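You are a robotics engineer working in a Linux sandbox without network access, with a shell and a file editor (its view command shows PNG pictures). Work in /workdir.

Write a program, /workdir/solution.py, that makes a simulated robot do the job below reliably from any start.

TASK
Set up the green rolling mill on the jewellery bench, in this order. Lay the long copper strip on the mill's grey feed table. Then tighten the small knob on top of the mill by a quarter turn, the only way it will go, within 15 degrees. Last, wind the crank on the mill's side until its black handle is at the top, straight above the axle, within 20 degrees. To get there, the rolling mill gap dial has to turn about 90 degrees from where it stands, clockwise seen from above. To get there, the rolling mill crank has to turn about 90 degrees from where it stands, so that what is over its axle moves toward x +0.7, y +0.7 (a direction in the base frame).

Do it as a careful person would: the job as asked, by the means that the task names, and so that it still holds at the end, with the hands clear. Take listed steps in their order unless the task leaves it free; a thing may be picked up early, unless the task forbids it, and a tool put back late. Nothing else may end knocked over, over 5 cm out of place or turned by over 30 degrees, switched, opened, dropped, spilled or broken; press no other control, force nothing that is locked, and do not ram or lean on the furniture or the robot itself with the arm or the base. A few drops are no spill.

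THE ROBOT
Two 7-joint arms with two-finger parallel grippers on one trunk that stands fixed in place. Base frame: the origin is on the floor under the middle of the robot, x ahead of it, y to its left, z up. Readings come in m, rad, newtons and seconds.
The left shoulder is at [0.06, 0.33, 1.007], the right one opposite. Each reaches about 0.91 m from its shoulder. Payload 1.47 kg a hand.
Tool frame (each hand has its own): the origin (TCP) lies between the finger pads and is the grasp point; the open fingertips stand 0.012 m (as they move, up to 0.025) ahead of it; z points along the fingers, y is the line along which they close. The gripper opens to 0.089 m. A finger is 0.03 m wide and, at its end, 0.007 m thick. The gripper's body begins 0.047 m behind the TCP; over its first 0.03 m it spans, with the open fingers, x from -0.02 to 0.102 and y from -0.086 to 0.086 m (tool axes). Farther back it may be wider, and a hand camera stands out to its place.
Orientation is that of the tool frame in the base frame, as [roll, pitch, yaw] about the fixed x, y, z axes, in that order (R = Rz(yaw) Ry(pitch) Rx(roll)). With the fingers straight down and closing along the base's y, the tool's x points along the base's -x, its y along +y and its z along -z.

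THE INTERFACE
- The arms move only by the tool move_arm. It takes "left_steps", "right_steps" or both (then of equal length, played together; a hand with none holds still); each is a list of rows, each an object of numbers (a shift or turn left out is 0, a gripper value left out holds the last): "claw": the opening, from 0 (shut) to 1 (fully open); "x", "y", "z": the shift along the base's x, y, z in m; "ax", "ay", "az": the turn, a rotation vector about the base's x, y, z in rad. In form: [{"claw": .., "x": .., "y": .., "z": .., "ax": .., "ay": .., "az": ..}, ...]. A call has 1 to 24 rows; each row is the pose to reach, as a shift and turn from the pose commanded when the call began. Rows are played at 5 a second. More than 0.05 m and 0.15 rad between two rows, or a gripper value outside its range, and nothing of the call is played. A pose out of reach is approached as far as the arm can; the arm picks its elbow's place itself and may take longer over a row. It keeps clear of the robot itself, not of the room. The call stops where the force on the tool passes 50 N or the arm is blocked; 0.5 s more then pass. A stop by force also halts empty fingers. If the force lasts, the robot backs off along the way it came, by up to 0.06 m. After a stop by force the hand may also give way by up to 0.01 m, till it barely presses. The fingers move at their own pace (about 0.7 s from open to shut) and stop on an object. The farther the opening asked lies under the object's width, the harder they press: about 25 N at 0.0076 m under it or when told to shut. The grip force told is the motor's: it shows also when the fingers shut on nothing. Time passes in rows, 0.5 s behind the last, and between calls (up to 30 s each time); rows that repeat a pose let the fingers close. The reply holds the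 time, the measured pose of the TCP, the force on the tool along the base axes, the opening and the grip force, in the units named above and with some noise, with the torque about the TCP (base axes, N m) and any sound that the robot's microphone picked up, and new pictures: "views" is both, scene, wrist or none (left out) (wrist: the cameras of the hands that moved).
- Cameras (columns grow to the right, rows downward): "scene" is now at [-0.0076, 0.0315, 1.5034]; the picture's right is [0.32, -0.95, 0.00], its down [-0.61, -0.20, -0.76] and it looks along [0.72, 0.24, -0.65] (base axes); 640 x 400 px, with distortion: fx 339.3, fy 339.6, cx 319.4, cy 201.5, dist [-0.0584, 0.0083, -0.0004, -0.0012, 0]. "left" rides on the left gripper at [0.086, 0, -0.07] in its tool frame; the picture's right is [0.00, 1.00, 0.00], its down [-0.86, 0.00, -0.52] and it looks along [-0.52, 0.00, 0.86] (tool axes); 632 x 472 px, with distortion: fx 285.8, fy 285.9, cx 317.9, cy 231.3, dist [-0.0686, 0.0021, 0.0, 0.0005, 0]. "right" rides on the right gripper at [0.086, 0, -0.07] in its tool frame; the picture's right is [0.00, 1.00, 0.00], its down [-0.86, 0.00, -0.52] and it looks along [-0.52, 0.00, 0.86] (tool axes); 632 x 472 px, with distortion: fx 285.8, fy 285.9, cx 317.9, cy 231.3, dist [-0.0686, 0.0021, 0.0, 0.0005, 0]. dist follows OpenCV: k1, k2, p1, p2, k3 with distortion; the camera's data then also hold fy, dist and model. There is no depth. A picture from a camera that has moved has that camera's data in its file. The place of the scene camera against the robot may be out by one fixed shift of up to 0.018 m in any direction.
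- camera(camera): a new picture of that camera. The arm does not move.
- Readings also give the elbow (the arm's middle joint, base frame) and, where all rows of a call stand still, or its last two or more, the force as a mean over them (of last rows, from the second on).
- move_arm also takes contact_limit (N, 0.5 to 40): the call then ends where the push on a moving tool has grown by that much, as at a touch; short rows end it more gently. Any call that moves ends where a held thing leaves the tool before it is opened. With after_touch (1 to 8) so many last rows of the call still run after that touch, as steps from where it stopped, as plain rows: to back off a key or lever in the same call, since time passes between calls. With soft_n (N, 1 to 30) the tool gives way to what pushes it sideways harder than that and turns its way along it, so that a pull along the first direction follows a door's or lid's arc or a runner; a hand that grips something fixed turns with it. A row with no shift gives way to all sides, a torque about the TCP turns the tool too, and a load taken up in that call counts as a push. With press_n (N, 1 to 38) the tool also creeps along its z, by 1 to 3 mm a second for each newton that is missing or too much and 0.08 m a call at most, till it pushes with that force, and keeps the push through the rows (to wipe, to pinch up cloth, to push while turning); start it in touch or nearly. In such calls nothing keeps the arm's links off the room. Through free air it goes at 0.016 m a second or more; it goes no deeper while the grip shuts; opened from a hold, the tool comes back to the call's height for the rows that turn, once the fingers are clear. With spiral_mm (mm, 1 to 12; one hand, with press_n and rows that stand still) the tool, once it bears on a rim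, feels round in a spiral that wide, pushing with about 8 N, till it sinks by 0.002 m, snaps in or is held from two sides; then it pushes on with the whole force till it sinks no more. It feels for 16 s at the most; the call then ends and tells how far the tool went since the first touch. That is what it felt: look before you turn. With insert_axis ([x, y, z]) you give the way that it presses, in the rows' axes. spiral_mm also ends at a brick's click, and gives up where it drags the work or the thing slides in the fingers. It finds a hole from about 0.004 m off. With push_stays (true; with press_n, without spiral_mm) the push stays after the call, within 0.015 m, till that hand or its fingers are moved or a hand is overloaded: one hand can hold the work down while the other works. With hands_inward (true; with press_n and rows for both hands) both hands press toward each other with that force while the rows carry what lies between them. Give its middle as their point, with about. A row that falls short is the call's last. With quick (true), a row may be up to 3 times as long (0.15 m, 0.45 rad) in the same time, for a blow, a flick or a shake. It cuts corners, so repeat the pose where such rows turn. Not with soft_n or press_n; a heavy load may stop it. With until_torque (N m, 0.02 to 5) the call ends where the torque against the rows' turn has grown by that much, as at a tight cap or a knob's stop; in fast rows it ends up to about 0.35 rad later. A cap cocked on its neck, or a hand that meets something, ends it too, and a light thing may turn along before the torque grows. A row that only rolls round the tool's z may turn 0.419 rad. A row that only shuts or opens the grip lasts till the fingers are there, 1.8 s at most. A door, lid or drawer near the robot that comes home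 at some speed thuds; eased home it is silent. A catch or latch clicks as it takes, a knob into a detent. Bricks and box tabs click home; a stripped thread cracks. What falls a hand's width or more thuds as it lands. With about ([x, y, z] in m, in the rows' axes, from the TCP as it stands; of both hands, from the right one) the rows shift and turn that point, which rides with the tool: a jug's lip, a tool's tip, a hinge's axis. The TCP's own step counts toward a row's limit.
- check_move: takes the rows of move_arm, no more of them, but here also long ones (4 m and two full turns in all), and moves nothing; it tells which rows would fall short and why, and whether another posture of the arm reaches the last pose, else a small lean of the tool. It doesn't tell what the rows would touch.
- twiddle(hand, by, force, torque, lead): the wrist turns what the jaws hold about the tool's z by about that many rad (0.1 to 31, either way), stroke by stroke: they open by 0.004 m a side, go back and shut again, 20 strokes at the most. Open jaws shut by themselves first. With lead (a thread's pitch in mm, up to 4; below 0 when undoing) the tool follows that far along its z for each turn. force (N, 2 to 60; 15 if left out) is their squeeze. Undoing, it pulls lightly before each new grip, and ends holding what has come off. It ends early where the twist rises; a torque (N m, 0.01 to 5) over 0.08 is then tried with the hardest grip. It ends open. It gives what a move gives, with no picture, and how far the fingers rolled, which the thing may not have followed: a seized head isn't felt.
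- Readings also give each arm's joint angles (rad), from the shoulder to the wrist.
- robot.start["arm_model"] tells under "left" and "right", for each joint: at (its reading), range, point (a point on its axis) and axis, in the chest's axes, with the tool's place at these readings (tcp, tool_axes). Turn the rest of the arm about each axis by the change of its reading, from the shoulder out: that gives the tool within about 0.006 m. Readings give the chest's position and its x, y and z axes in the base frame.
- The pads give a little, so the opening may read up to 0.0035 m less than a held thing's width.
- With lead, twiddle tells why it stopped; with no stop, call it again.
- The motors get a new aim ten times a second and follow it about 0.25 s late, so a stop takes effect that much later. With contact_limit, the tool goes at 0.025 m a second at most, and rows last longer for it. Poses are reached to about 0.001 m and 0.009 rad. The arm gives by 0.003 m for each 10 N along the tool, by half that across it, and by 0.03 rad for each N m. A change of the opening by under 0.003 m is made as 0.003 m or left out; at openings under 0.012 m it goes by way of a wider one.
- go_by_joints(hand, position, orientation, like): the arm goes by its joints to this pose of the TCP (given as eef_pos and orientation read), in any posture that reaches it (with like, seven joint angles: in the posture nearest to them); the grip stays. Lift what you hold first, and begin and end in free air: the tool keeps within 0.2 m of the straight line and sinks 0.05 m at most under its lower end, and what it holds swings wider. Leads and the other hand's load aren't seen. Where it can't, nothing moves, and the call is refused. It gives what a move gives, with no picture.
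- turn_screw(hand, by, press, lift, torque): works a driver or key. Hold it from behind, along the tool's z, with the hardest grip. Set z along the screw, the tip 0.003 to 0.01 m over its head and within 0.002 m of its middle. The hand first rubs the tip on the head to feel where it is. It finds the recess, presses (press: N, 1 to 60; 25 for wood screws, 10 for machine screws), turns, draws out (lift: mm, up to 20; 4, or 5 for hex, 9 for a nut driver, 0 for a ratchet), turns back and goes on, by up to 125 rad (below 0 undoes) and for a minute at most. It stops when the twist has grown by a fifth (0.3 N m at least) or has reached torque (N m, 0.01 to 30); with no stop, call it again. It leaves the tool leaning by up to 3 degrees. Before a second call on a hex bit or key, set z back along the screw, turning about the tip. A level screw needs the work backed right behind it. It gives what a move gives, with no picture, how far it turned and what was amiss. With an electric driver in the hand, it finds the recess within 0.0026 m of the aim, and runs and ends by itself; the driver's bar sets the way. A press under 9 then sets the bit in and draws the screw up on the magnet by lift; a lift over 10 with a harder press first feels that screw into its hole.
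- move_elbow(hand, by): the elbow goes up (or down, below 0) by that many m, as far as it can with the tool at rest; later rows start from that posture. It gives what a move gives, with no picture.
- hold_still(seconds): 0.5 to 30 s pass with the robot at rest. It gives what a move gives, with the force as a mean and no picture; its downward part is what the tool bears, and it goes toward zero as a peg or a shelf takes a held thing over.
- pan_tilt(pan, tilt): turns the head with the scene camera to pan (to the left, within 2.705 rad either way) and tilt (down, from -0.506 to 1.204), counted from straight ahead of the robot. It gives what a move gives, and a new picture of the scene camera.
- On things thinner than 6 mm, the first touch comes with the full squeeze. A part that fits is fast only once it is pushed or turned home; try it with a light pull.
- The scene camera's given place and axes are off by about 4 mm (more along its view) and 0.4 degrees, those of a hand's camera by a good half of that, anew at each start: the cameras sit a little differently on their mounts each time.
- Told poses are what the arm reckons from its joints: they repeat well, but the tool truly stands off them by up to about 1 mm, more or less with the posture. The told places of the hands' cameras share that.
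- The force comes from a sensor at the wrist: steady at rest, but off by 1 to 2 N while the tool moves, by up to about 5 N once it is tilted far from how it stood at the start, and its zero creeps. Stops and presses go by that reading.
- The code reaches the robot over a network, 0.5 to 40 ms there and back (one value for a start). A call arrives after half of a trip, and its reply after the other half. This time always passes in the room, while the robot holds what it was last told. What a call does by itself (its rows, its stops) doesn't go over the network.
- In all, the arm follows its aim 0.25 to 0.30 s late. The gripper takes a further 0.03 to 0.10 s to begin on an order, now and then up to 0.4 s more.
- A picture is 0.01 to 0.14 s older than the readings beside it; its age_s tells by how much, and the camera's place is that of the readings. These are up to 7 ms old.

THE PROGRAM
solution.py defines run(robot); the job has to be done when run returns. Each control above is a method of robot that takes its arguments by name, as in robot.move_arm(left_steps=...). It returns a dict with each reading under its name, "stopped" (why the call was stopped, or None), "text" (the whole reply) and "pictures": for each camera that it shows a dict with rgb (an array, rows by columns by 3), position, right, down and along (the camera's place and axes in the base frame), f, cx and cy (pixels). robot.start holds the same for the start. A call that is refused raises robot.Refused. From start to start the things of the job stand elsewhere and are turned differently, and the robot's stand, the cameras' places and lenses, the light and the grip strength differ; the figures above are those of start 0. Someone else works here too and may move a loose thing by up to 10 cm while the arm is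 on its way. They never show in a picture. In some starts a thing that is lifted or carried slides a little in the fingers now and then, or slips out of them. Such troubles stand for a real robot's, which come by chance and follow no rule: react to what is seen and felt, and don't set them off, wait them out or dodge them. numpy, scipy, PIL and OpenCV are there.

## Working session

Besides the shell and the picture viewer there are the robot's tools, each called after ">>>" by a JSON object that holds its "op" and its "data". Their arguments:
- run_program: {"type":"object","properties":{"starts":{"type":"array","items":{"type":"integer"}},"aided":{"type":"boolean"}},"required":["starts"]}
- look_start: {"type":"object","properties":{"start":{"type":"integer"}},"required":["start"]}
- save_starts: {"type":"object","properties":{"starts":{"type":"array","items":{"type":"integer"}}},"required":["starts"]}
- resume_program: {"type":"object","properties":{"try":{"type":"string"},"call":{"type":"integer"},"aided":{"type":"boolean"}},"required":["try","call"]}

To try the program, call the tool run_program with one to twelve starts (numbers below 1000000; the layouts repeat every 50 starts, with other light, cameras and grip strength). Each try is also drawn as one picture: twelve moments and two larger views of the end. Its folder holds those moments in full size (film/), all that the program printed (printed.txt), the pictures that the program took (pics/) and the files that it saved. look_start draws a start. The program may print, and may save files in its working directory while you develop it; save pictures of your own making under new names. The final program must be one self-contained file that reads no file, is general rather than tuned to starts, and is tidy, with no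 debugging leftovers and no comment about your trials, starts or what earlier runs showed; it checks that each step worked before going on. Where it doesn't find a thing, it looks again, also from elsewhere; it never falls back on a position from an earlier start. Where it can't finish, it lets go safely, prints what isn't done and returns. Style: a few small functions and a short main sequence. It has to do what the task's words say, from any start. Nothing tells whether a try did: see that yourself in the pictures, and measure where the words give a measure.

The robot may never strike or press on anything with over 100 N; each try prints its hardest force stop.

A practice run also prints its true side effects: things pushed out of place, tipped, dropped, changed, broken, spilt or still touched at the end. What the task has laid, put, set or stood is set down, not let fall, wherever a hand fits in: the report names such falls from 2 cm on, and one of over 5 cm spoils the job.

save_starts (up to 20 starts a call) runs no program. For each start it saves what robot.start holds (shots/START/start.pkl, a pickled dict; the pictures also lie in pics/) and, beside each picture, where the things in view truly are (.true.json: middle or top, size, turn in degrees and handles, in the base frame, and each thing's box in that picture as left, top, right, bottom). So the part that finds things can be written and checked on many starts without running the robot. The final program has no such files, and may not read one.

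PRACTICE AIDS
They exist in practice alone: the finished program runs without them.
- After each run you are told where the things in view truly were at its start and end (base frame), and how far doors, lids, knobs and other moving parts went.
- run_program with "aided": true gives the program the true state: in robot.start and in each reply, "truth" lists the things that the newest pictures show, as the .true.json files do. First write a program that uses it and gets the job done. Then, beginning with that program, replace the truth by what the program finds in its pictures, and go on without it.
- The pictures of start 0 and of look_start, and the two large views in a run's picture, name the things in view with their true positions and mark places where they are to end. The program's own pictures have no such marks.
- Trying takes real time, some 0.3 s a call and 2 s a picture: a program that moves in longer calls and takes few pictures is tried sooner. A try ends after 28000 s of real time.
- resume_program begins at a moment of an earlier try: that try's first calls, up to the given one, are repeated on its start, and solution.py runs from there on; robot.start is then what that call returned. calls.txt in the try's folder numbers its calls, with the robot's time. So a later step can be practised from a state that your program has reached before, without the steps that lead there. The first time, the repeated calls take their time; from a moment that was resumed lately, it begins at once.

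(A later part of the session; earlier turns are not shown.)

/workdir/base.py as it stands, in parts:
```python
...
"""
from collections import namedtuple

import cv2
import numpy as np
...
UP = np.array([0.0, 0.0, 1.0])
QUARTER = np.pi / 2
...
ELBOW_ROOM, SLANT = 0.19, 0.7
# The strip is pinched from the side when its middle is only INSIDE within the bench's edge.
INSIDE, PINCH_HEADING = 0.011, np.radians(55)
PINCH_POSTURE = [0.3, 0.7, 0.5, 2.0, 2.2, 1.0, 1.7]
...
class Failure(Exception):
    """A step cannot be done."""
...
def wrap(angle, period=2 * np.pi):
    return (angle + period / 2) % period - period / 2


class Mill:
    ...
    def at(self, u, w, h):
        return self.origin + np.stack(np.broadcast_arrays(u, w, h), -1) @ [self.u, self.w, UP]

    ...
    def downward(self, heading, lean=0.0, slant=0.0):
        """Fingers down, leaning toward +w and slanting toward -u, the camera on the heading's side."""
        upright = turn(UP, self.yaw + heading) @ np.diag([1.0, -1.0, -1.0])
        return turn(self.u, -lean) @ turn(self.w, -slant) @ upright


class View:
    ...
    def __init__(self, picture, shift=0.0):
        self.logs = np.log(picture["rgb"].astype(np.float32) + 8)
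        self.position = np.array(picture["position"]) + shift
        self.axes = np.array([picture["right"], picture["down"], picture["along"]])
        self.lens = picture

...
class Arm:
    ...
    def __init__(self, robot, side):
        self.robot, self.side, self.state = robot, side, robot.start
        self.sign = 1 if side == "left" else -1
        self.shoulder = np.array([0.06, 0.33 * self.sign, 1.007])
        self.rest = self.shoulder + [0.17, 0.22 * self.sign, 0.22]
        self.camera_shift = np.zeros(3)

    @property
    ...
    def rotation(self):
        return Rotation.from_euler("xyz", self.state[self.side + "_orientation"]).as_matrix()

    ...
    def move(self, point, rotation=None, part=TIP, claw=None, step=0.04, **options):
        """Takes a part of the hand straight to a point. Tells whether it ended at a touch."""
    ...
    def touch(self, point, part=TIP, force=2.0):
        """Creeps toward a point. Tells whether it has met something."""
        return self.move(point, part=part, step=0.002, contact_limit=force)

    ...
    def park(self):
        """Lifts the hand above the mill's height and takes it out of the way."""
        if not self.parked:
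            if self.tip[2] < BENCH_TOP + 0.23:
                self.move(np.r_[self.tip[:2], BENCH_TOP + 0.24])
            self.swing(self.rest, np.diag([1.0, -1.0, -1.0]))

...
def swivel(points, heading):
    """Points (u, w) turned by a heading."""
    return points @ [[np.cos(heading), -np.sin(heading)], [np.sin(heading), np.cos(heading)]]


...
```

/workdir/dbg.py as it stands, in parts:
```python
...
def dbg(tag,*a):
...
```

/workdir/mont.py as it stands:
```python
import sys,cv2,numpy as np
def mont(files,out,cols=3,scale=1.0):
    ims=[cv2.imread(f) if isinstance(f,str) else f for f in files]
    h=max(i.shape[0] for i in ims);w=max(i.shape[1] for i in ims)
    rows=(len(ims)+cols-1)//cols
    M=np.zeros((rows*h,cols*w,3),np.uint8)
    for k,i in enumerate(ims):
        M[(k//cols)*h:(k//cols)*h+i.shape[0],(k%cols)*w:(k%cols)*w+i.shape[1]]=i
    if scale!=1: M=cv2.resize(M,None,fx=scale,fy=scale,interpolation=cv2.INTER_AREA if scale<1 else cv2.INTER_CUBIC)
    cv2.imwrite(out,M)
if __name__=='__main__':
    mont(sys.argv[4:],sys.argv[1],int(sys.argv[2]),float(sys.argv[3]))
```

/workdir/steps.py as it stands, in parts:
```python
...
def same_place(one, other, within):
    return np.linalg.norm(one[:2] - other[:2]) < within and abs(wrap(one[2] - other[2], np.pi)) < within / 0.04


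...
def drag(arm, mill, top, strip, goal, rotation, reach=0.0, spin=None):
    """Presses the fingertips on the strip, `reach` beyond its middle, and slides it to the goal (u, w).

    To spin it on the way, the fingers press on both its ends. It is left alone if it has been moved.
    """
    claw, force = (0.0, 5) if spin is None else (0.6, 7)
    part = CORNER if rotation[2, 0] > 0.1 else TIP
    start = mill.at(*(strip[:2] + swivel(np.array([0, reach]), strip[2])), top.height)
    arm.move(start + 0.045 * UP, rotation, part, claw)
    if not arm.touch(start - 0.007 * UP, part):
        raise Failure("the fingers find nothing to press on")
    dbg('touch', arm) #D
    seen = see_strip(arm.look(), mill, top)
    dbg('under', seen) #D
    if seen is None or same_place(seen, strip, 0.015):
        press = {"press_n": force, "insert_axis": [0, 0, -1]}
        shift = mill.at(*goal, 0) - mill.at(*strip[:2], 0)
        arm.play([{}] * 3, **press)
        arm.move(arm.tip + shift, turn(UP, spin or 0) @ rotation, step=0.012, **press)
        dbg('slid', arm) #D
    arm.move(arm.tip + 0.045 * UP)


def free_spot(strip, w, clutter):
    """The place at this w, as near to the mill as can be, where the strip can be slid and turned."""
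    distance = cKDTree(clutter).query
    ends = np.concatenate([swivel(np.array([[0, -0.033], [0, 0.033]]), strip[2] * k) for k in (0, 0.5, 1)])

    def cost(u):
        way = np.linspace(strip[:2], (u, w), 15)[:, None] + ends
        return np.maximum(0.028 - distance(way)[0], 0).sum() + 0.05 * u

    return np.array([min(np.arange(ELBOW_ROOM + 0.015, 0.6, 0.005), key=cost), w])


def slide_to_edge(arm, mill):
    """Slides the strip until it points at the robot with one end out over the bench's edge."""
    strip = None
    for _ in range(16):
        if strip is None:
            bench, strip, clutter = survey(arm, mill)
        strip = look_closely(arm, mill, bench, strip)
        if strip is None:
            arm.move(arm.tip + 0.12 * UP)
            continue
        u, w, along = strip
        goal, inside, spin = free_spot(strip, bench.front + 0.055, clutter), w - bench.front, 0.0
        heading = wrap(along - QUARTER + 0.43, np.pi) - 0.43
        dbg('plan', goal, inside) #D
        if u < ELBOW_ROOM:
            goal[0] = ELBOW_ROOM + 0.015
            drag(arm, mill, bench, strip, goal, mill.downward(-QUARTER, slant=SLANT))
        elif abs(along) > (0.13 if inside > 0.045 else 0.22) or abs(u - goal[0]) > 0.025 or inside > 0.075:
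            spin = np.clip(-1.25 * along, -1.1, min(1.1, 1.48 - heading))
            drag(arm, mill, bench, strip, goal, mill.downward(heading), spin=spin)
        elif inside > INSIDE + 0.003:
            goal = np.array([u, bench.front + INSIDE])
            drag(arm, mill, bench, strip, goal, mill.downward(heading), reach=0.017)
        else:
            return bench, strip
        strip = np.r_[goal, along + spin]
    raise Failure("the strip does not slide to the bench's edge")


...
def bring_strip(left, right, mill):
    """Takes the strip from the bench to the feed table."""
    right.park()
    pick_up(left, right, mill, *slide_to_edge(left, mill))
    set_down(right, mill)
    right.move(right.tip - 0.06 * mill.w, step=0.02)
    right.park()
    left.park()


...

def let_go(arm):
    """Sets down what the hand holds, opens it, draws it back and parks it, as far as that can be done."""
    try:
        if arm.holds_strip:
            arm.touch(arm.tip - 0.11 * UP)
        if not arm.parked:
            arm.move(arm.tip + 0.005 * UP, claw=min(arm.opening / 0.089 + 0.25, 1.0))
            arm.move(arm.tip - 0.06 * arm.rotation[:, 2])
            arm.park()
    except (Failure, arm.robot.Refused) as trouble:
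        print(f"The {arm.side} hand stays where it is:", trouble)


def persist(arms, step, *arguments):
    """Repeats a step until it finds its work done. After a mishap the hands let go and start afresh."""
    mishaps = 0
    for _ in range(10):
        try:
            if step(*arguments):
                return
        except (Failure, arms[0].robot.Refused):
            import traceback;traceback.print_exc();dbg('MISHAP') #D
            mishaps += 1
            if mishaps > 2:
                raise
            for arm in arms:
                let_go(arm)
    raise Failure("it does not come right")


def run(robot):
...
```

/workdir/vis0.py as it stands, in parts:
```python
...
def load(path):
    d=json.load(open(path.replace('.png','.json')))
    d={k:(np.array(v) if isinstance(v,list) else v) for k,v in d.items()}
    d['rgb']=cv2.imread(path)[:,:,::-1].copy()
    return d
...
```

>>> {"op": "run_program", "data": {"starts": [16,20,5,14,3,25], "aided": true}}

```text
start 16: the program ran to its end; ended at 335 s after 213 calls; force stops 0; side effects: none; picture: runs/022_start16/film.png
truly, at the start (base frame, m): copper strip middle [0.297, 0.529, 0.861], turned 33.0 degrees; rolling mill feed table top [0.611, 0.229, 0.945], turned -45.0 degrees; rolling mill gap dial middle [0.658, 0.276, 1.047], turned to 0.0 degrees (shut 0.0, open 210.0); rolling mill crank middle [0.733, 0.157, 0.922], turned to 90.0 degrees (shut 0.0, open 360.0)
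truly, at the end (base frame, m): copper strip middle [0.609, 0.226, 0.946], turned -45.0 degrees; rolling mill feed table top [0.611, 0.229, 0.945], turned -45.0 degrees; rolling mill gap dial middle [0.658, 0.276, 1.047], turned to 90.1 degrees (shut 0.0, open 210.0); rolling mill crank middle [0.754, 0.178, 0.953], turned to 179.1 degrees (shut 0.0, open 360.0); thread tension dial middle [0.206, -0.843, 0.998], turned to 90.0 degrees (shut 0.0, open 180.0); sewing machine start button middle [0.21, -0.847, 0.95], slid to -0.0 (shut 0.0, open 0.002); steel bench block middle [0.382, 0.707, 0.875], turned -45.0 degrees; nylon jaw pliers middle [0.428, 0.449, 0.865], turned 57.0 degrees
truly, parts that move: rolling mill gap dial turns from 0 (shut) to 210 (open) degrees: 0 at the start, 0 to 90.1 on the way, 90.1 at the end; rolling mill crank turns from 0 (shut) to 360 (open) degrees: 90 at the start, 89.5 to 179.1 on the way, 179.1 at the end; upper roller bearings slides from 0 (shut) to 1 (open) mm: -0.2 at the start, -0.2 to 0.1 on the way, 0.1 at the end; upper mill roller turns from 0 (shut) to 360 (open) degrees: 30 at the start, 29.8 to 59.7 on the way, 59.7 at the end; lower mill roller turns from 0 (shut) to 360 (open) degrees: -30 at the start, -59.7 to -29.8 on the way, -59.7 at the end; nylon jaw pliers jaw turns from 0 (shut) to 24 (open) degrees: 0 at the start, 0 to 0 on the way, 0 at the end; bangle drawer slides from 0 (shut) to 332 (open) mm: 0 at the start, 0 to 0 on the way, 0 at the end; work lamp switch slides from 0 (shut) to 2 (open) mm: -0 at the start, -0 to -0 on the way, -0 at the end
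Traceback (most recent call last):
  File "solution.py", line 620, in persist
    if step(*arguments):
       ~~~~^^^^^^^^^^^^
  File "solution.py", line 530, in lay_strip
    bring_strip(left, right, mill)
    ~~~~~~~~~~~^^^^^^^^^^^^^^^^^^^
  File "solution.py", line 509, in bring_strip
    right.park()
    ~~~~~~~~~~^^
  File "solution.py", line 179, in park
    self.move(np.r_[self.tip[:2], BENCH_TOP + 0.24])
    ~~~~~~~~~^^^^^^^^^^^^^^^^^^^^^^^^^^^^^^^^^^^^^^^
  File "solution.py", line 155, in move
    raise Failure(f"the {self.side} hand falls short of its aim")
<run_path>.Failure: the right hand falls short of its aim
The left hand stays where it is: it found no way there; nothing moved
DONE

start 20: the program ran to its end; ended at 214 s after 136 calls; force stops 0; side effects: none; picture: runs/022_start20/film.png
truly, at the start (base frame, m): copper strip middle [0.187, 0.535, 0.861], turned -82.0 degrees; rolling mill feed table top [0.576, 0.194, 0.945], turned -45.0 degrees; rolling mill gap dial middle [0.622, 0.24, 1.047], turned to 0.0 degrees (shut 0.0, open 210.0); rolling mill crank middle [0.698, 0.121, 0.922], turned to 90.0 degrees (shut 0.0, open 360.0)
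truly, at the end (base frame, m): copper strip middle [0.571, 0.189, 0.946], turned -43.0 degrees; rolling mill feed table top [0.576, 0.194, 0.945], turned -45.0 degrees; rolling mill gap dial middle [0.622, 0.24, 1.047], turned to 90.2 degrees (shut 0.0, open 210.0); rolling mill crank middle [0.719, 0.143, 0.953], turned to 178.5 degrees (shut 0.0, open 360.0); steel bench block middle [0.347, 0.672, 0.875], turned -45.0 degrees; thread tension dial middle [0.171, -0.878, 0.998], turned to 90.0 degrees (shut 0.0, open 180.0); brass blank middle [0.41, 0.594, 0.861], turned 45.0 degrees; nylon jaw pliers middle [0.392, 0.413, 0.865], turned 57.0 degrees; resin pendant middle [0.446, 0.53, 0.863], turned -45.0 degrees
truly, parts that move: rolling mill gap dial turns from 0 (shut) to 210 (open) degrees: 0 at the start, 0 to 90.2 on the way, 90.2 at the end; rolling mill crank turns from 0 (shut) to 360 (open) degrees: 90 at the start, 90 to 178.5 on the way, 178.5 at the end; upper roller bearings slides from 0 (shut) to 1 (open) mm: -0.2 at the start, -0.2 to 0.1 on the way, 0.1 at the end; upper mill roller turns from 0 (shut) to 360 (open) degrees: 30 at the start, 30 to 59.5 on the way, 59.5 at the end; lower mill roller turns from 0 (shut) to 360 (open) degrees: -30 at the start, -59.5 to -30 on the way, -59.5 at the end; nylon jaw pliers jaw turns from 0 (shut) to 24 (open) degrees: 0 at the start, 0 to 0 on the way, 0 at the end; bangle drawer slides from 0 (shut) to 332 (open) mm: 0 at the start, 0 to 0 on the way, 0 at the end; work lamp switch slides from 0 (shut) to 2 (open) mm: -0 at the start, -0 to -0 on the way, -0 at the end
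DONE

start 5: the program ran to its end; ended at 240 s after 150 calls; force stops 0; side effects: none; picture: runs/022_start5/film.png
truly, at the start (base frame, m): copper strip middle [0.354, 0.679, 0.861], turned -146.0 degrees; rolling mill feed table top [0.682, 0.229, 0.945], turned -45.0 degrees; rolling mill gap dial middle [0.728, 0.276, 1.047], turned to 0.0 degrees (shut 0.0, open 210.0); rolling mill crank middle [0.804, 0.157, 0.922], turned to 90.0 degrees (shut 0.0, open 360.0)
truly, at the end (base frame, m): copper strip middle [0.679, 0.225, 0.946], turned 132.0 degrees; rolling mill feed table top [0.682, 0.229, 0.945], turned -45.0 degrees; rolling mill gap dial middle [0.728, 0.276, 1.047], turned to 90.9 degrees (shut 0.0, open 210.0); rolling mill crank middle [0.824, 0.177, 0.953], turned to 176.5 degrees (shut 0.0, open 360.0); thread tension dial middle [0.277, -0.843, 0.998], turned to 90.0 degrees (shut 0.0, open 180.0); sewing machine start button middle [0.281, -0.847, 0.95], slid to -0.0 (shut 0.0, open 0.002)
truly, parts that move: rolling mill gap dial turns from 0 (shut) to 210 (open) degrees: 0 at the start, 0 to 90.9 on the way, 90.9 at the end; rolling mill crank turns from 0 (shut) to 360 (open) degrees: 90 at the start, 89.7 to 176.5 on the way, 176.5 at the end; upper roller bearings slides from 0 (shut) to 1 (open) mm: -0.2 at the start, -0.2 to 0.1 on the way, 0.1 at the end; upper mill roller turns from 0 (shut) to 360 (open) degrees: 30 at the start, 29.9 to 58.8 on the way, 58.8 at the end; lower mill roller turns from 0 (shut) to 360 (open) degrees: -30 at the start, -58.8 to -29.9 on the way, -58.8 at the end; nylon jaw pliers jaw turns from 0 (shut) to 24 (open) degrees: 0 at the start, 0 to 0 on the way,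 0 at the end; bangle drawer slides from 0 (shut) to 332 (open) mm: 0 at the start, 0 to 0 on the way, 0 at the end; coil winder crank turns from 0 (shut) to 360 (open) degrees: -0 at the start, -0 to -0 on the way, -0 at the end
DONE

start 14: the program ran to its end; ended at 213 s after 138 calls; force stops 0; side effects: none; picture: runs/022_start14/film.png
truly, at the start (base frame, m): copper strip middle [0.513, 0.292, 0.861], turned 88.0 degrees; rolling mill feed table top [0.494, -0.27, 0.945], turned -90.0 degrees; rolling mill gap dial middle [0.56, -0.27, 1.047], turned to 0.0 degrees (shut 0.0, open 210.0); rolling mill crank middle [0.529, -0.407, 0.922], turned to 90.0 degrees (shut 0.0, open 360.0)
truly, at the end (base frame, m): copper strip middle [0.491, -0.27, 0.946], turned 89.0 degrees; rolling mill feed table top [0.494, -0.27, 0.945], turned -90.0 degrees; rolling mill gap dial middle [0.56, -0.27, 1.047], turned to 88.1 degrees (shut 0.0, open 210.0); rolling mill crank middle [0.559, -0.407, 0.953], turned to 178.0 degrees (shut 0.0, open 360.0)
truly, parts that move: rolling mill gap dial turns from 0 (shut) to 210 (open) degrees: 0 at the start, 0 to 88.1 on the way, 88.1 at the end; rolling mill crank turns from 0 (shut) to 360 (open) degrees: 90 at the start, 89.8 to 178 on the way, 178 at the end; upper roller bearings slides from 0 (shut) to 1 (open) mm: -0.2 at the start, -0.2 to 0.1 on the way, 0.1 at the end; upper mill roller turns from 0 (shut) to 360 (open) degrees: 30 at the start, 29.9 to 59.3 on the way, 59.3 at the end; lower mill roller turns from 0 (shut) to 360 (open) degrees: -30 at the start, -59.3 to -29.9 on the way, -59.3 at the end; nylon jaw pliers jaw turns from 0 (shut) to 24 (open) degrees: 0 at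 the start, 0 to 0 on the way, 0 at the end; bangle drawer slides from 0 (shut) to 332 (open) mm: 0 at the start, 0 to 0 on the way, 0 at the end; work lamp switch slides from 0 (shut) to 2 (open) mm: -0 at the start, -0 to -0 on the way, -0 at the end
DONE

start 3: the program ran to its end; ended at 224 s after 139 calls; force stops 0; side effects: none; picture: runs/022_start3/film.png
truly, at the start (base frame, m): copper strip middle [0.693, 0.124, 0.861], turned 81.0 degrees; rolling mill feed table top [0.594, -0.27, 0.945], turned -90.0 degrees; rolling mill gap dial middle [0.66, -0.27, 1.047], turned to 0.0 degrees (shut 0.0, open 210.0); rolling mill crank middle [0.629, -0.407, 0.922], turned to 90.0 degrees (shut 0.0, open 360.0)
truly, at the end (base frame, m): copper strip middle [0.592, -0.269, 0.946], turned 92.0 degrees; rolling mill feed table top [0.594, -0.27, 0.945], turned -90.0 degrees; rolling mill gap dial middle [0.66, -0.27, 1.047], turned to 90.8 degrees (shut 0.0, open 210.0); rolling mill crank middle [0.66, -0.407, 0.953], turned to 179.1 degrees (shut 0.0, open 360.0)
truly, parts that move: rolling mill gap dial turns from 0 (shut) to 210 (open) degrees: 0 at the start, 0 to 90.8 on the way, 90.8 at the end; rolling mill crank turns from 0 (shut) to 360 (open) degrees: 90 at the start, 90 to 179.1 on the way, 179.1 at the end; upper roller bearings slides from 0 (shut) to 1 (open) mm: -0.2 at the start, -0.2 to 0.1 on the way, 0.1 at the end; upper mill roller turns from 0 (shut) to 360 (open) degrees: 30 at the start, 30 to 59.7 on the way, 59.7 at the end; lower mill roller turns from 0 (shut) to 360 (open) degrees: -30 at the start, -59.7 to -30 on the way, -59.7 at the end; nylon jaw pliers jaw turns from 0 (shut) to 24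 (open) degrees: 0 at the start, 0 to 0 on the way, 0 at the end; bangle drawer slides from 0 (shut) to 332 (open) mm: 0 at the start, 0 to 0 on the way, 0 at the end; coil winder crank turns from 0 (shut) to 360 (open) degrees: -0 at the start, -0 to -0 on the way, -0 at the end
DONE

start 25: the program ran to its end; ended at 204 s after 129 calls; force stops 0; side effects: none; picture: runs/022_start25/film.png
truly, at the start (base frame, m): copper strip middle [0.55, 0.151, 0.861], turned 61.0 degrees; rolling mill feed table top [0.544, -0.32, 0.945], turned -90.0 degrees; rolling mill gap dial middle [0.61, -0.32, 1.047], turned to 0.0 degrees (shut 0.0, open 210.0); rolling mill crank middle [0.579, -0.457, 0.922], turned to 90.0 degrees (shut 0.0, open 360.0)
truly, at the end (base frame, m): copper strip middle [0.54, -0.32, 0.946], turned 83.0 degrees; rolling mill feed table top [0.544, -0.32, 0.945], turned -90.0 degrees; rolling mill gap dial middle [0.61, -0.32, 1.047], turned to 90.0 degrees (shut 0.0, open 210.0); rolling mill crank middle [0.609, -0.457, 0.953], turned to 178.0 degrees (shut 0.0, open 360.0)
truly, parts that move: rolling mill gap dial turns from 0 (shut) to 210 (open) degrees: 0 at the start, 0 to 90 on the way, 90 at the end; rolling mill crank turns from 0 (shut) to 360 (open) degrees: 90 at the start, 89.8 to 178 on the way, 178 at the end; upper roller bearings slides from 0 (shut) to 1 (open) mm: -0.2 at the start, -0.2 to 0.1 on the way, 0.1 at the end; upper mill roller turns from 0 (shut) to 360 (open) degrees: 30 at the start, 29.9 to 59.3 on the way, 59.3 at the end; lower mill roller turns from 0 (shut) to 360 (open) degrees: -30 at the start, -59.3 to -29.9 on the way, -59.3 at the end; nylon jaw pliers jaw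 turns from 0 (shut) to 24 (open) degrees: 0 at the start, 0 to 0 on the way, 0 at the end; bangle drawer slides from 0 (shut) to 332 (open) mm: 0 at the start, 0 to 0 on the way, 0 at the end; coil winder crank turns from 0 (shut) to 360 (open) degrees: -0 at the start, -0 to -0 on the way, -0 at the end
DONE
```

```bash
cd /workdir && cut -c1-175 runs/022_start16/log.txt | grep -v "plan\|wind\|dial"; grep -h under runs/022_start{20,5,14,3,25}/log.txt | cut -c1-100
```

```text
10 15.1 mill [0.6579 0.2761 0.86  ] 44.96 [-0.2 -0.9 -3.3]
13 17.2 table None TRUE (434 -77 78) h 1 tilt 0
15 19.8 table None TRUE (434 -77 78) h 1 tilt 0
19 25.0 survey (434 -76 78) sc 0.87/0.87 -0.1397 TRUE (434 -77 78) h 1 tilt 0
21 28.5 hover (434 -77 78) sc 0.89/0.89 TRUE (434 -77 78) h 1 tilt 0
23 38.4 touch left tip [433.8, -76.6, -0.9] F [0.1, 0.0, 0.5] w 0.0529 q [-0.69, -0.44, -0.0, 2.72, -0.01, 0.86, -0.12]
24 38.4 under None TRUE (434 -77 78) h 1 tilt 0
26 43.6 slid left tip [350.2, -82.6, -1.5] F [-2.6, 1.9, 7.5] w 0.0536 q [-0.38, -0.39, -0.06, 2.69, -0.03, 0.84, -0.93]
29 45.6 hover (355 -73 20) sc 0.91/0.90 TRUE (355 -73 20) h 1 tilt 0
31 54.2 touch left tip [354.7, -72.0, -0.9] F [0.3, 0.2, 0.7] w 0.0529 q [-0.38, -0.35, -0.08, 2.65, -0.04, 0.85, -0.87]
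32 54.2 under (354 -73 20) sc 0.61/0.83 TRUE (355 -73 20) h 1 tilt 0
34 58.5 slid left tip [319.2, -82.2, -1.6] F [-0.5, 2.1, 7.0] w 0.0536 q [-0.26, -0.35, -0.08, 2.65, -0.05, 0.84, -1.18]
37 60.5 hover (321 -81 -4) sc 0.89/0.89 TRUE (321 -81 -5) h 1 tilt 0
39 68.9 touch left tip [320.0, -63.5, 0.7] F [0.4, 0.2, 0.4] w 0.0 q [-0.26, -0.29, -0.12, 2.58, -0.05, 0.84, -1.2]
40 68.9 under (320 -81 -4) sc 0.73/0.91 TRUE (321 -81 -5) h 1 tilt 0
42 73.1 slid left tip [319.6, -110.2, 0.6] F [1.8, 1.4, 4.6] w 0.0 q [-0.24, -0.45, -0.08, 2.72, -0.05, 0.86, -1.13]
45 74.9 hover (320 -120 -4) sc 0.66/0.91 TRUE (320 -120 -5) h 1 tilt 0
47 83.1 touch left tip [319.9, -119.3, -1.1] F [0.2, 0.3, 0.6] w 0.0529 q [-0.22, -0.47, -0.08, 2.74, -0.05, 0.88, -1.11]
48 83.1 under (320 -132 -4) sc 0.56/0.98 TRUE (320 -120 -5) h 1 tilt 0
50 87.3 slid left tip [343.8, -84.7, -1.5] F [-0.5, -2.2, 5.9] w 0.0536 q [-0.27, -0.39, -0.15, 2.68, -0.07, 0.85, -1.14]
53 89.2 hover (344 -89 0) sc 0.88/0.88 TRUE (343 -89 0) h 1 tilt 0
55 97.7 touch left tip [344.1, -71.6, 1.0] F [0.3, 0.1, 0.5] w 0.0 q [-0.26, -0.35, -0.17, 2.64, -0.08, 0.85, -1.16]
56 97.7 under (343 -89 0) sc 0.71/0.91 TRUE (344 -89 0) h 1 tilt 0
58 101.9 slid left tip [343.2, -109.8, 0.7] F [0.9, 1.5, 4.3] w 0.0 q [-0.25, -0.49, -0.13, 2.75, -0.08, 0.88, -1.1]
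61 103.8 hover (342 -121 0) sc 0.66/0.92 TRUE (342 -120 0) h 1 tilt 0
63 111.7 touch left tip [342.3, -104.0, 0.9] F [0.2, 0.4, 0.6] w 0.0 q [-0.24, -0.46, -0.15, 2.72, -0.09, 0.88, -1.1]
64 111.7 under (342 -120 0) sc 0.45/0.90 TRUE (342 -120 0) h 1 tilt 0
66 115.1 slid left tip [342.4, -109.9, 0.8] F [1.6, 0.8, 2.8] w 0.0 q [-0.24, -0.49, -0.14, 2.75, -0.09, 0.88, -1.09]
69 117.0 hover (343 -126 0) sc 0.60/0.92 TRUE (343 -125 0) h 1 tilt 0
71 125.7 touch left tip [342.2, -108.1, 1.0] F [0.6, 0.2, 0.2] w 0.0 q [-0.22, -0.48, -0.16, 2.74, -0.1, 0.88, -1.09]
72 125.7 under (341 -126 0) sc 0.39/0.91 TRUE (343 -125 0) h 1 tilt 0
74 128.8 slid left tip [342.3, -109.7, 0.7] F [1.8, 1.0, 4.8] w 0.0 q [-0.22, -0.49, -0.16, 2.74, -0.1, 0.88, -1.09]
77 130.7 hover (343 -128 0) sc 0.59/0.93 TRUE (343 -128 0) h 1 tilt 0
83 146.1 edge right tip [355.3, -153.3, 0.6] F [2.1, 0.8, 2.3] w 0.0266 q [0.66, 1.03, 0.59, 1.5, 2.09, 0.77, 1.83] [ 346.7 -141.     0.6]
85 146.9 watch (339 -30 2) sc 0.89/0.89 TRUE (338 -30 1) h 1 tilt 0
87 150.6 MISHAP
96 167.7 table None TRUE (338 -30 1) h 1 tilt 0
98 170.5 table None TRUE (338 -30 1) h 1 tilt 0
102 176.4 survey (337 -29 2) sc 0.85/0.85 -0.1395 TRUE (338 -30 1) h 1 tilt 0
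104 179.3 hover (337 -30 2) sc 0.89/0.89 TRUE (338 -30 1) h 1 tilt 0
107 187.7 touch left tip [337.0, -29.8, -0.9] F [0.2, 0.2, 0.7] w 0.0529 q [-0.33, -0.2, -0.12, 2.51, -0.04, 0.82, -1.18]
108 187.7 under (337 -30 0) sc 0.68/0.98 TRUE (338 -30 1) h 1 tilt 0
110 191.6 slid left tip [319.8, -81.3, -1.8] F [1.2, 2.9, 7.0] w 0.054 q [-0.29, -0.35, -0.06, 2.65, -0.04, 0.83, -1.11]
113 193.4 hover (321 -70 0) sc 0.92/0.92 TRUE (322 -70 0) h 1 tilt 0
115 201.4 touch left tip [320.7, -52.7, 1.0] F [0.3, 0.2, 0.5] w 0.0 q [-0.28, -0.25, -0.11, 2.56, -0.04, 0.84, -1.14]
116 201.4 under (320 -70 0) sc 0.73/0.92 TRUE (321 -70 0) h 1 tilt 0
118 205.2 slid left tip [320.6, -110.5, 0.7] F [2.1, 1.5, 5.5] w 0.0 q [-0.26, -0.45, -0.06, 2.73, -0.04, 0.86, -1.07]
121 207.1 hover (320 -119 0) sc 0.69/0.92 TRUE (320 -118 0) h 1 tilt 0
123 214.9 touch left tip [319.6, -101.7, 1.0] F [0.0, 0.1, 0.0] w 0.0 q [-0.24, -0.42, -0.08, 2.69, -0.04, 0.86, -1.08]
124 214.9 under (320 -118 0) sc 0.49/0.94 TRUE (320 -118 0) h 1 tilt 0
126 218.0 slid left tip [318.7, -109.1, 0.8] F [0.6, 1.9, 4.3] w 0.0 q [-0.24, -0.45, -0.08, 2.72, -0.04, 0.86, -1.06]
129 219.9 hover (320 -127 0) sc 0.59/0.91 TRUE (319 -126 0) h 1 tilt 0
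135 233.8 edge right tip [332.0, -153.3, 1.1] F [2.0, 0.4, 2.3] w 0.0266 q [0.54, 1.06, 0.7, 1.53, 2.0, 0.73, 1.81] [ 323.4 -140.9    1.1]
137 234.6 watch (321 -126 0) sc 0.60/0.91 TRUE (319 -126 0) h 1 tilt 0
138 236.8 grip right tip [332.1, -154.9, 2.0] F [2.2, 0.7, 2.5] w 0.0011 q [0.53, 1.05, 0.7, 1.54, 2.0, 0.73, 1.81]
140 238.6 held right tip [332.1, -128.0, 39.3] F [1.8, 1.0, 2.0] w 0.0011 q [0.56, 1.03, 0.7, 1.44, 1.95, 0.67, 1.92]
141 240.6 carry right tip [158.6, -126.7, 40.7] F [1.5, 0.9, 2.2] w 0.0011 q [0.28, 0.94, 0.62, 1.58, 1.69, 0.89, 2.12]
142 242.0 carry right tip [108.1, -141.9, 97.6] F [2.0, 0.3, 2.4] w 0.0011 q [0.16, 0.78, 0.63, 1.68, 1.64, 0.96, 2.24]
143 243.3 carry right tip [11.2, -142.8, 97.8] F [2.1, 0.7, 2.2] w 0.0011 q [0.06, 0.81, 0.55, 1.59, 1.49, 1.1, 2.35]
144 244.1 carry right tip [12.2, -141.4, 88.6] F [2.1, 0.8, 2.0] w 0.0011 q [0.07, 0.83, 0.55, 1.58, 1.49, 1.1, 2.34]
145 245.9 edge right tip [11.2, -132.8, 88.0] F [2.2, 0.2, 2.2] w 0.0011 q [0.08, 0.86, 0.54, 1.54, 1.48, 1.09, 2.35] [   2.6 -120.5   88. ]
147 247.9 down right tip [11.6, -134.7, 85.5] F [2.0, 1.0, 3.2] w 0.0011 q [0.08, 0.86, 0.54, 1.55, 1.48, 1.09, 2.35]
156 263.3 table (0 -106 0) sc 0.58/0.88 TRUE (1 -105 0) h 86 tilt 0
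158 270.2 touch left tip [-0.3, -108.1, 87.7] F [0.0, 0.4, 1.0] w 0.0 q [0.42, 0.09, -0.01, 2.0, -0.52, 0.94, -0.08]
159 270.2 under (0 -106 0) sc 0.42/0.95 TRUE (1 -105 0) h 86 tilt 0
161 272.9 slid left tip [-1.8, -71.5, 87.3] F [-0.7, -1.2, 4.6] w 0.0 q [0.38, 0.14, -0.04, 1.95, -0.52, 0.91, -0.16]
165 276.1 table (-1 -70 0) sc 0.83/0.83 TRUE (-1 -70 0) h 86 tilt 0
171 282.9 ridge 0.0 9.4846
182 298.0 ridge -90.0 8.7864
187 301.3 crank -94.0 0.9508
191 308.4 crankgrip left tip [-164.3, -31.0, 46.7] F [2.4, 1.7, 2.7] w 0.0226 q [0.27, 0.56, 0.16, 1.63, -1.19, 0.68, 0.35]
206 326.6 crank -1.0 0.9603
209 330.6 table (-1 -70 0) sc 0.83/0.83 TRUE (-1 -70 0) h 86 tilt 0
209 330.6 DONE
24 41.0 under (516 -98 -38) sc 0.67/0.97 TRUE (516 -99 -37) h 1 tilt 0
32 61.9 under (351 -93 -6) sc 0.65/0.93 TRUE (353 -94 -6) h 1 tilt 0
40 76.4 under (325 -86 2) sc 0.71/0.92 TRUE (326 -87 2) h 1 tilt 0
48 90.6 under (324 -124 0) sc 0.44/0.93 TRUE (325 -125 2) h 1 tilt 0
83 146.9 under (1 -110 0) sc 0.36/0.95 TRUE (1 -110 2) h 86 tilt 0
25 41.9 under None TRUE (539 -68 79) h 1 tilt 0
35 64.4 under None TRUE (539 -68 79) h 1 tilt 0
46 84.6 under (360 -63 22) sc 0.53/0.72 TRUE (361 -62 21) h 1 tilt 0
54 99.3 under (320 -78 -4) sc 0.49/0.63 TRUE (322 -78 -4) h 1 tilt 0
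62 114.9 under (320 -123 -4) sc 0.33/0.63 TRUE (321 -122 -4) h 1 tilt 0
97 171.1 under (-2 -107 -4) sc 0.39/0.91 TRUE (-1 -105 -4) h 86 tilt 0
26 42.2 under (480 3 -2) sc 0.84/0.84 TRUE (476 2 -2) h 1 tilt 0
34 58.0 under (477 5 -2) sc 0.69/0.96 TRUE (476 2 -2) h 1 tilt 0
42 74.4 under (332 -65 0) sc 0.73/0.87 TRUE (332 -67 -1) h 1 tilt 0
50 89.4 under (331 -119 0) sc 0.50/0.90 TRUE (331 -120 0) h 1 tilt 0
85 148.5 under (-2 -106 0) sc 0.41/0.94 TRUE (-2 -106 -1) h 86 tilt 0
25 42.4 under (395 34 -8) sc 0.71/0.97 TRUE (394 33 -9) h 1 tilt 0
35 61.9 under (341 -55 -2) sc 0.65/0.85 TRUE (339 -56 -2) h 1 tilt 0
43 76.0 under None TRUE (327 -77 -0) h 1 tilt 0
51 90.2 under (327 -119 0) sc 0.31/0.60 TRUE (326 -121 1) h 1 tilt 0
86 149.5 under (-3 -108 4) sc 0.37/0.91 TRUE (-1 -106 2) h 86 tilt 0
25 44.5 under (473 -57 -28) sc 0.62/0.88 TRUE (472 -61 -29) h 1 tilt 0
33 64.4 under (348 -87 -6) sc 0.63/0.85 TRUE (352 -87 -7) h 1 tilt 0
41 78.5 under (348 -124 -8) sc 0.40/0.91 TRUE (352 -123 -7) h 1 tilt 0
76 136.6 under (-2 -107 -6) sc 0.37/0.89 TRUE (-0 -105 -7) h 86 tilt 0
```

View /workdir/runs/022_start16/film.png

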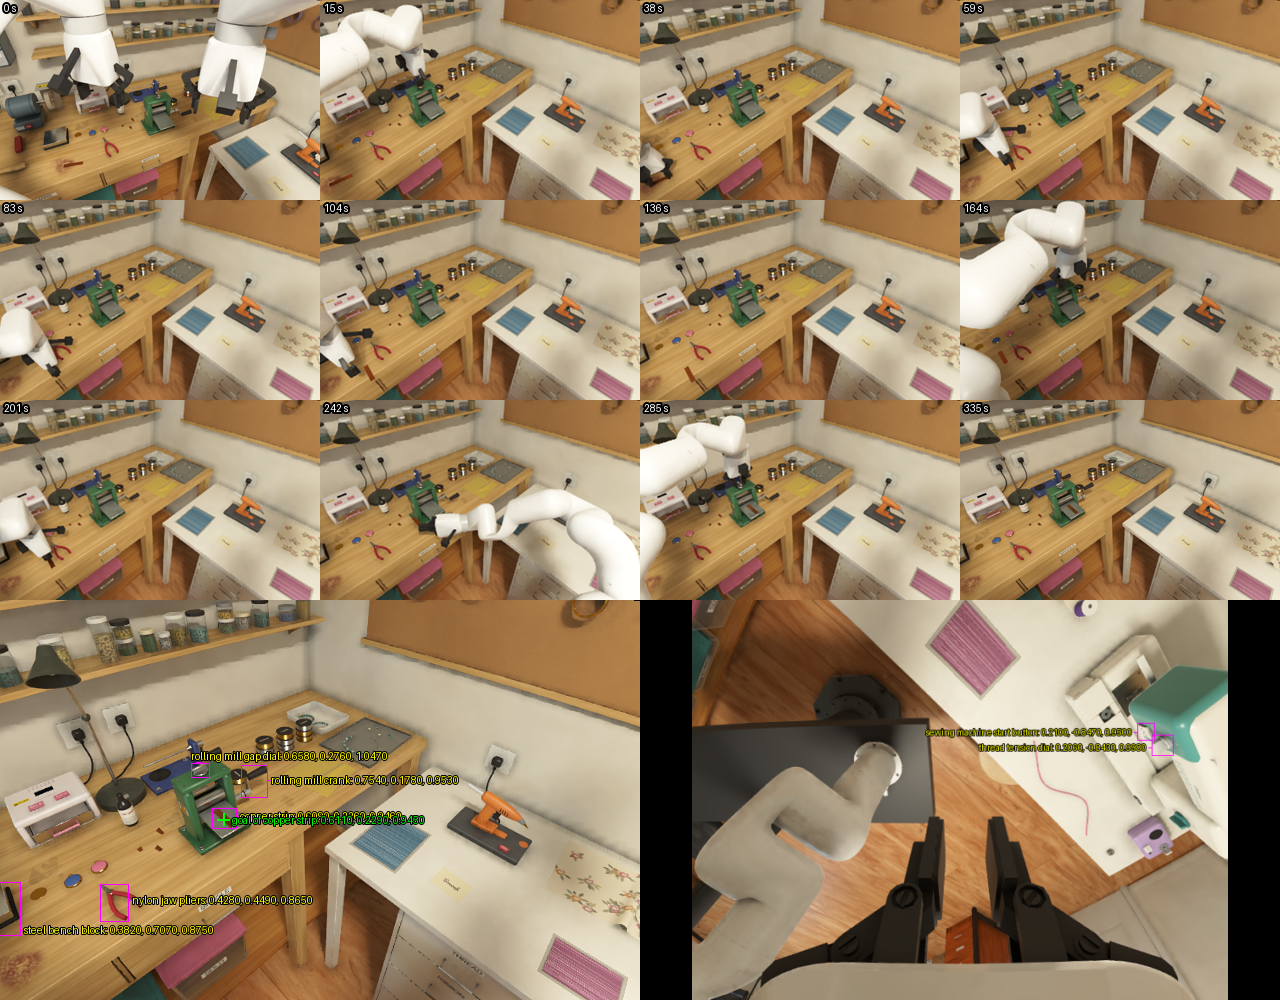

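```bash
cd /workdir && for s in 5 14 3; do sed -n 4,14p runs/022_start$s/log.txt | cut -c1-150; echo; done; grep -h plan runs/022_start16/log.txt | head -5
```

```text
19 25.6 survey (550 20 80) sc 0.96/0.96 -0.1405 TRUE (551 18 79) h 1 tilt 0
21 30.2 hover (550 17 78) sc 0.88/0.88 TRUE (551 18 79) h 1 tilt 0
21 30.2 plan [350.  -85.5] 0.158
24 41.9 touch left tip [550.2, 17.8, -2.3] F [-0.2, -0.3, 0.2] w 0.0528 q [-0.46, 0.07, -0.42, 2.22, 0.04, 0.86, -0.33]
25 41.9 under None TRUE (539 -68 79) h 1 tilt 0
27 49.2 slid left tip [350.9, -84.6, -2.2] F [-2.4, 3.6, 8.1] w 0.0536 q [-0.18, -0.16, -0.18, 2.48, -0.04, 0.82, -0.86]
30 51.1 hover (538 -66 78) sc 0.81/0.81 TRUE (539 -68 79) h 1 tilt 0
32 54.3 hover (539 -67 78) sc 0.83/0.83 TRUE (539 -68 79) h 1 tilt 0
32 54.3 plan [350.  -85.5] 0.074
34 64.4 touch left tip [539.1, -66.4, -0.9] F [-0.3, -0.3, 0.6] w 0.0528 q [-0.52, -0.22, -0.34, 2.51, -0.1, 0.84, -0.21]
35 64.4 under None TRUE (539 -68 79) h 1 tilt 0

20 29.2 survey (563 -46 -2) sc 0.78/0.78 -0.1394 TRUE (562 -48 -2) h 1 tilt 0
22 33.1 hover (565 -46 -2) sc 0.83/0.83 TRUE (562 -48 -2) h 1 tilt 0
22 33.1 plan [325.  -84.4] 0.093
25 42.2 touch left tip [565.2, -46.2, -1.9] F [0.4, -0.1, 0.6] w 0.0528 q [0.18, 0.06, -0.1, 2.22, 0.01, 0.85, -1.53]
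26 42.2 under (480 3 -2) sc 0.84/0.84 TRUE (476 2 -2) h 1 tilt 0
29 46.5 hover (477 3 -2) sc 0.59/0.90 TRUE (476 2 -2) h 1 tilt 0
31 49.8 hover (479 4 -2) sc 0.89/0.89 TRUE (476 2 -2) h 1 tilt 0
31 49.8 plan [325.  -84.4] 0.143
33 58.0 touch left tip [479.2, 4.3, -0.9] F [0.1, 0.2, 0.4] w 0.0528 q [0.22, 0.25, 0.01, 1.97, -0.0, 0.92, -1.36]
34 58.0 under (477 5 -2) sc 0.69/0.96 TRUE (476 2 -2) h 1 tilt 0
36 64.3 slid left tip [324.8, -81.9, -1.8] F [1.8, 1.6, 6.2] w 0.0536 q [0.44, 0.19, 0.15, 2.06, -0.05, 0.88, -0.95]

20 29.9 survey (395 37 -8) sc 0.88/0.88 -0.1375 TRUE (394 33 -9) h 1 tilt 0
22 34.1 hover (394 35 -8) sc 0.93/0.93 TRUE (394 33 -9) h 1 tilt 0
22 34.1 plan [330.  -82.5] 0.173
24 42.4 touch left tip [393.9, 35.8, -1.2] F [0.5, -0.3, 0.1] w 0.0528 q [0.3, 0.78, 0.03, 1.15, -0.02, 1.21, -1.38]
25 42.4 under (395 34 -8) sc 0.71/0.97 TRUE (394 33 -9) h 1 tilt 0
27 48.2 slid left tip [330.9, -78.6, -2.0] F [2.8, 1.1, 6.1] w 0.0536 q [0.44, 0.46, 0.04, 1.68, -0.03, 0.99, -1.04]
30 50.8 hover (340 -54 -2) sc 0.93/0.93 TRUE (339 -57 -2) h 1 tilt 0
32 53.3 hover (340 -54 -2) sc 0.89/0.89 TRUE (339 -57 -2) h 1 tilt 0
32 53.3 plan [325.  -82.5] 0.084
34 61.9 touch left tip [339.6, -54.0, -1.3] F [0.2, -0.1, 0.7] w 0.0528 q [0.39, 0.53, 0.06, 1.56, -0.04, 1.05, -1.14]
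35 61.9 under (341 -55 -2) sc 0.65/0.85 TRUE (339 -56 -2) h 1 tilt 0

21 28.5 plan [350.  -84.7] 0.063
29 45.6 plan [320.  -84.7] 0.067
37 60.5 plan [340.  -84.7] 0.059
45 74.9 plan [345.  -84.7] 0.02
53 89.2 plan [320.  -84.7] 0.051
```

```bash
cd /workdir && ls runs/022_start16/pics | grep left.png | head -12 | tr '\n' ' '; ls runs/022_start5/pics | grep left.png | head -14| tr '\n' ' '; ls runs/022_start3/pics | grep left.png | head -14| tr '\n' ' '; python3 - <<'EOF'
import glob,json
def pic(s,t):
    fs=sorted(glob.glob(f'/workdir/runs/022_start{s}/pics/*_left.json'))
    return [f for f in fs if json.load(open(f))['position'][2]<0.97][t].replace('.json','.png')
import subprocess
subprocess.run(['python3','mont.py','v/a.png','2','1',pic(16,0),pic(5,0),pic(5,1),pic(3,2)])
EOF
```

```text
000_left.png 007_left.png 009_left.png 012_left.png 015_left.png 017_left.png 022_left.png 025_left.png 029_left.png 035_left.png 039_left.png 045_left.png 000_left.png 007_left.png 009_left.png 012_left.png 015_left.png 017_left.png 022_left.png 025_left.png 031_left.png 037_left.png 040_left.png 044_left.png 050_left.png 052_left.png 000_left.png 024_left.png 027_left.png 031_left.png 037_left.png 040_left.png 044_left.png 050_left.png 054_left.png 060_left.png 064_left.png 070_left.png 080_left.png 
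```

View /workdir/v/a.png

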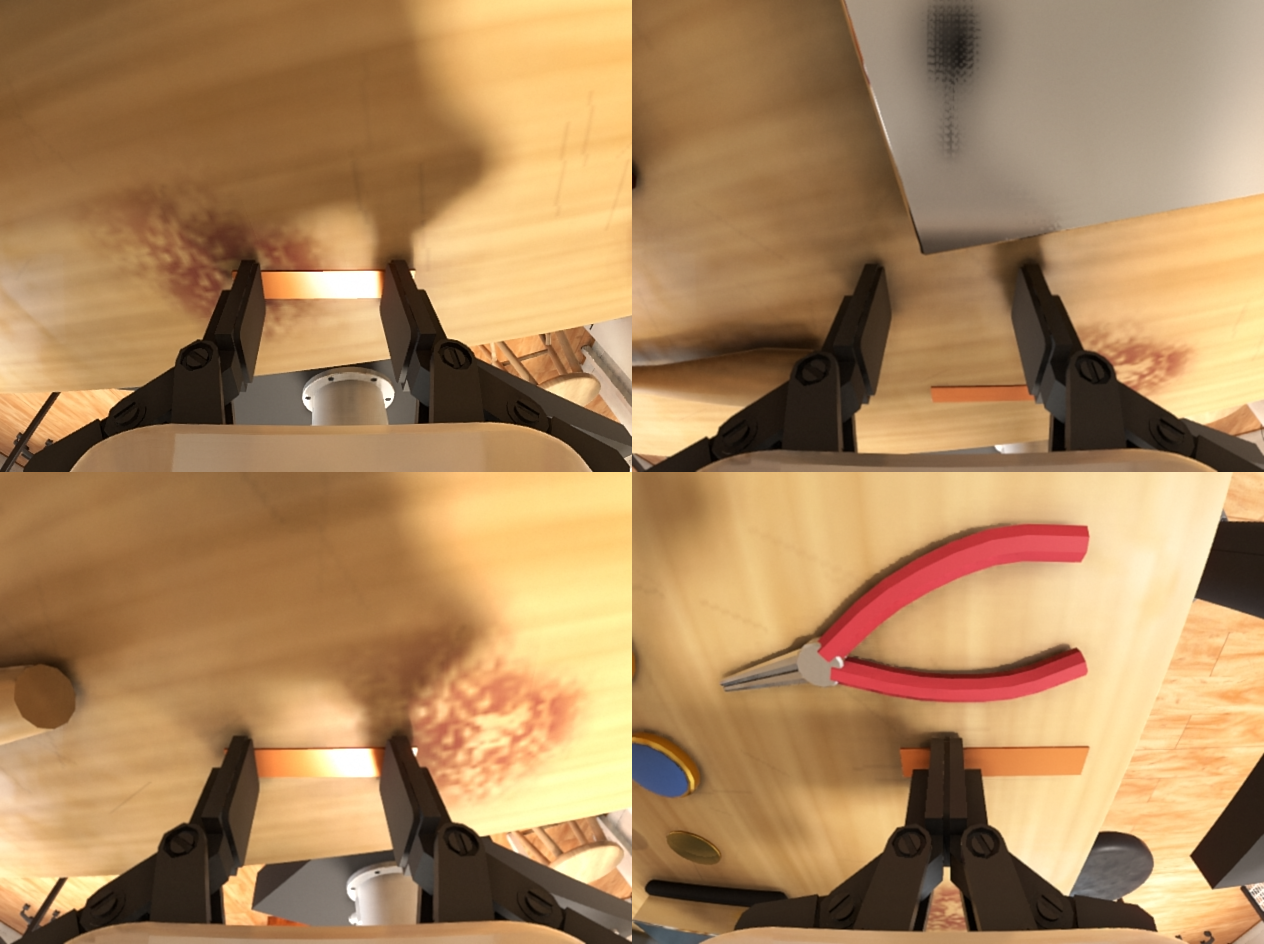

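```bash
cd /workdir && python3 - <<'EOF'
s=open('base.py').read()
s=s.replace('''        self.camera_shift = np.zeros(3)
''','''        self.camera_shift, self.last_unseen = np.zeros(3), None
''',1)
s=s.replace("INSIDE, PINCH_HEADING = 0.011,","INSIDE, PINCH_HEADING = 0.010,")
s=s.replace("from collections import namedtuple\n","from collections import namedtuple\nfrom contextlib import suppress\n")
open('base.py','w').write(s)
s=open('steps.py').read()
s=s.replace('''    To spin it on the way, the fingers press on both its ends. It is left alone if it has been moved.
''','''    To spin it on the way, the fingers press on both its ends. Nothing is slid unless the strip
    shows under the fingers, or a second look from above has found it at the same place.
''')
s=s.replace('''    if seen is None or same_place(seen, strip, 0.015):
''','''    if seen is None:
        seen, arm.last_unseen = arm.last_unseen, strip
    if seen is not None and same_place(seen, strip, 0.02):
''')
s=s.replace('''        dbg('slid', arm) #D
    arm.move(arm.tip + 0.045 * UP)
''','''        dbg('slid', arm) #D
        strip = np.r_[goal, strip[2] + (spin or 0)]
    arm.move(arm.tip + 0.045 * UP)
    return strip
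''')
s=s.replace('''    ends = np.concatenate([swivel(np.array([[0, -0.033], [0, 0.033]]), strip[2] * k) for k in (0, 0.5, 1)])
''','''    axis = np.array([[0, -0.033], [0, 0], [0, 0.033]])
    outline = np.concatenate([swivel(axis, strip[2] * part) for part in (0, 0.5, 1)])
''').replace("15)[:, None] + ends","15)[:, None] + outline").replace("np.maximum(0.028 - distance","np.maximum(0.03 - distance")
a=s.index("        goal, inside, spin = free_spot"); b=s.index('    raise Failure("the strip does not slide to the bench')
s=s[:a]+'''        goal, inside = free_spot(strip, bench.front + 0.055, clutter), w - bench.front
        heading = wrap(along - QUARTER + 0.43, np.pi) - 0.43
        dbg('plan', goal, inside) #D
        if u < ELBOW_ROOM:
            goal = ELBOW_ROOM + 0.015, goal[1]
            strip = drag(arm, mill, bench, strip, goal, mill.downward(-QUARTER, slant=SLANT))
        elif abs(along) > (0.13 if inside > 0.045 else 0.22) or u > goal[0] + 0.025 or inside > 0.085:
            spin = np.clip(-1.25 * along, -1.1, min(1.1, 1.48 - heading))
            strip = drag(arm, mill, bench, strip, goal, mill.downward(heading), spin=spin)
        elif inside > INSIDE + 0.005:
            goal = u, bench.front + INSIDE
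            strip = drag(arm, mill, bench, strip, goal, mill.downward(heading), reach=0.017)
        else:
            return bench, strip
'''+s[b:]
s=s.replace("    for _ in range(16):\n        if strip is None:","    for _ in range(20):\n        if strip is None:")
s=s.replace('''    right.move(right.tip - 0.06 * mill.w, step=0.02)
    right.park()
''','''    right.move(right.tip - 0.06 * mill.w, step=0.02)
    right.move(mill.at(0.03, -0.2, 0.24))
    right.park()
''')
a=s.index("def let_go"); b=s.index("def persist")
s=s[:a]+'''def let_go(arms):
    """Each hand sets down what it holds, opens, draws back and parks, as far as that can be done."""
    for arm in arms + arms:
        with suppress(Failure, arm.robot.Refused):
            if arm.holds_strip:
                arm.touch(arm.tip - 0.11 * UP)
            if not arm.parked:
                arm.move(arm.tip + 0.005 * UP, claw=min(arm.opening / 0.089 + 0.25, 1.0))
                arm.move(arm.tip - 0.06 * arm.rotation[:, 2])
                arm.park()


'''+s[b:]
s=s.replace('''            for arm in arms:
                let_go(arm)
''','''            let_go(arms)
''').replace('''    for arm in arms:
        let_go(arm)
''','''    let_go(arms)
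''')
open('steps.py','w').write(s)
EOF
cat base.py steps.py dbg.py > solution.py && python3 -c "import solution"
cat > summ.sh <<'EOF'
#!/bin/bash
for d in runs/$1_*; do L=$d/log.txt; echo "$d: touches $(grep -c ' touch ' $L) slid $(grep -c slid $L) underNone $(grep -c 'under None' $L) surveys $(grep -c survey $L) watch $(grep -c watch $L) table $(grep -c ' table ' $L) ridge $(grep -c ridge $L) crank $(grep -c ' crank ' $L) stop $(grep -c STOP $L) sound $(grep -c SOUND $L) mishap $(grep -c MISHAP $L) dock $(grep watch $L | tail -1 | cut -d' ' -f4-6) w $(grep 'held\|carry\| down' $L | grep -o ' w [0-9.]*' | sort -u | tr -d 'w\n')"; done
EOF
chmod +x summ.sh
```

```text
(no output)
```

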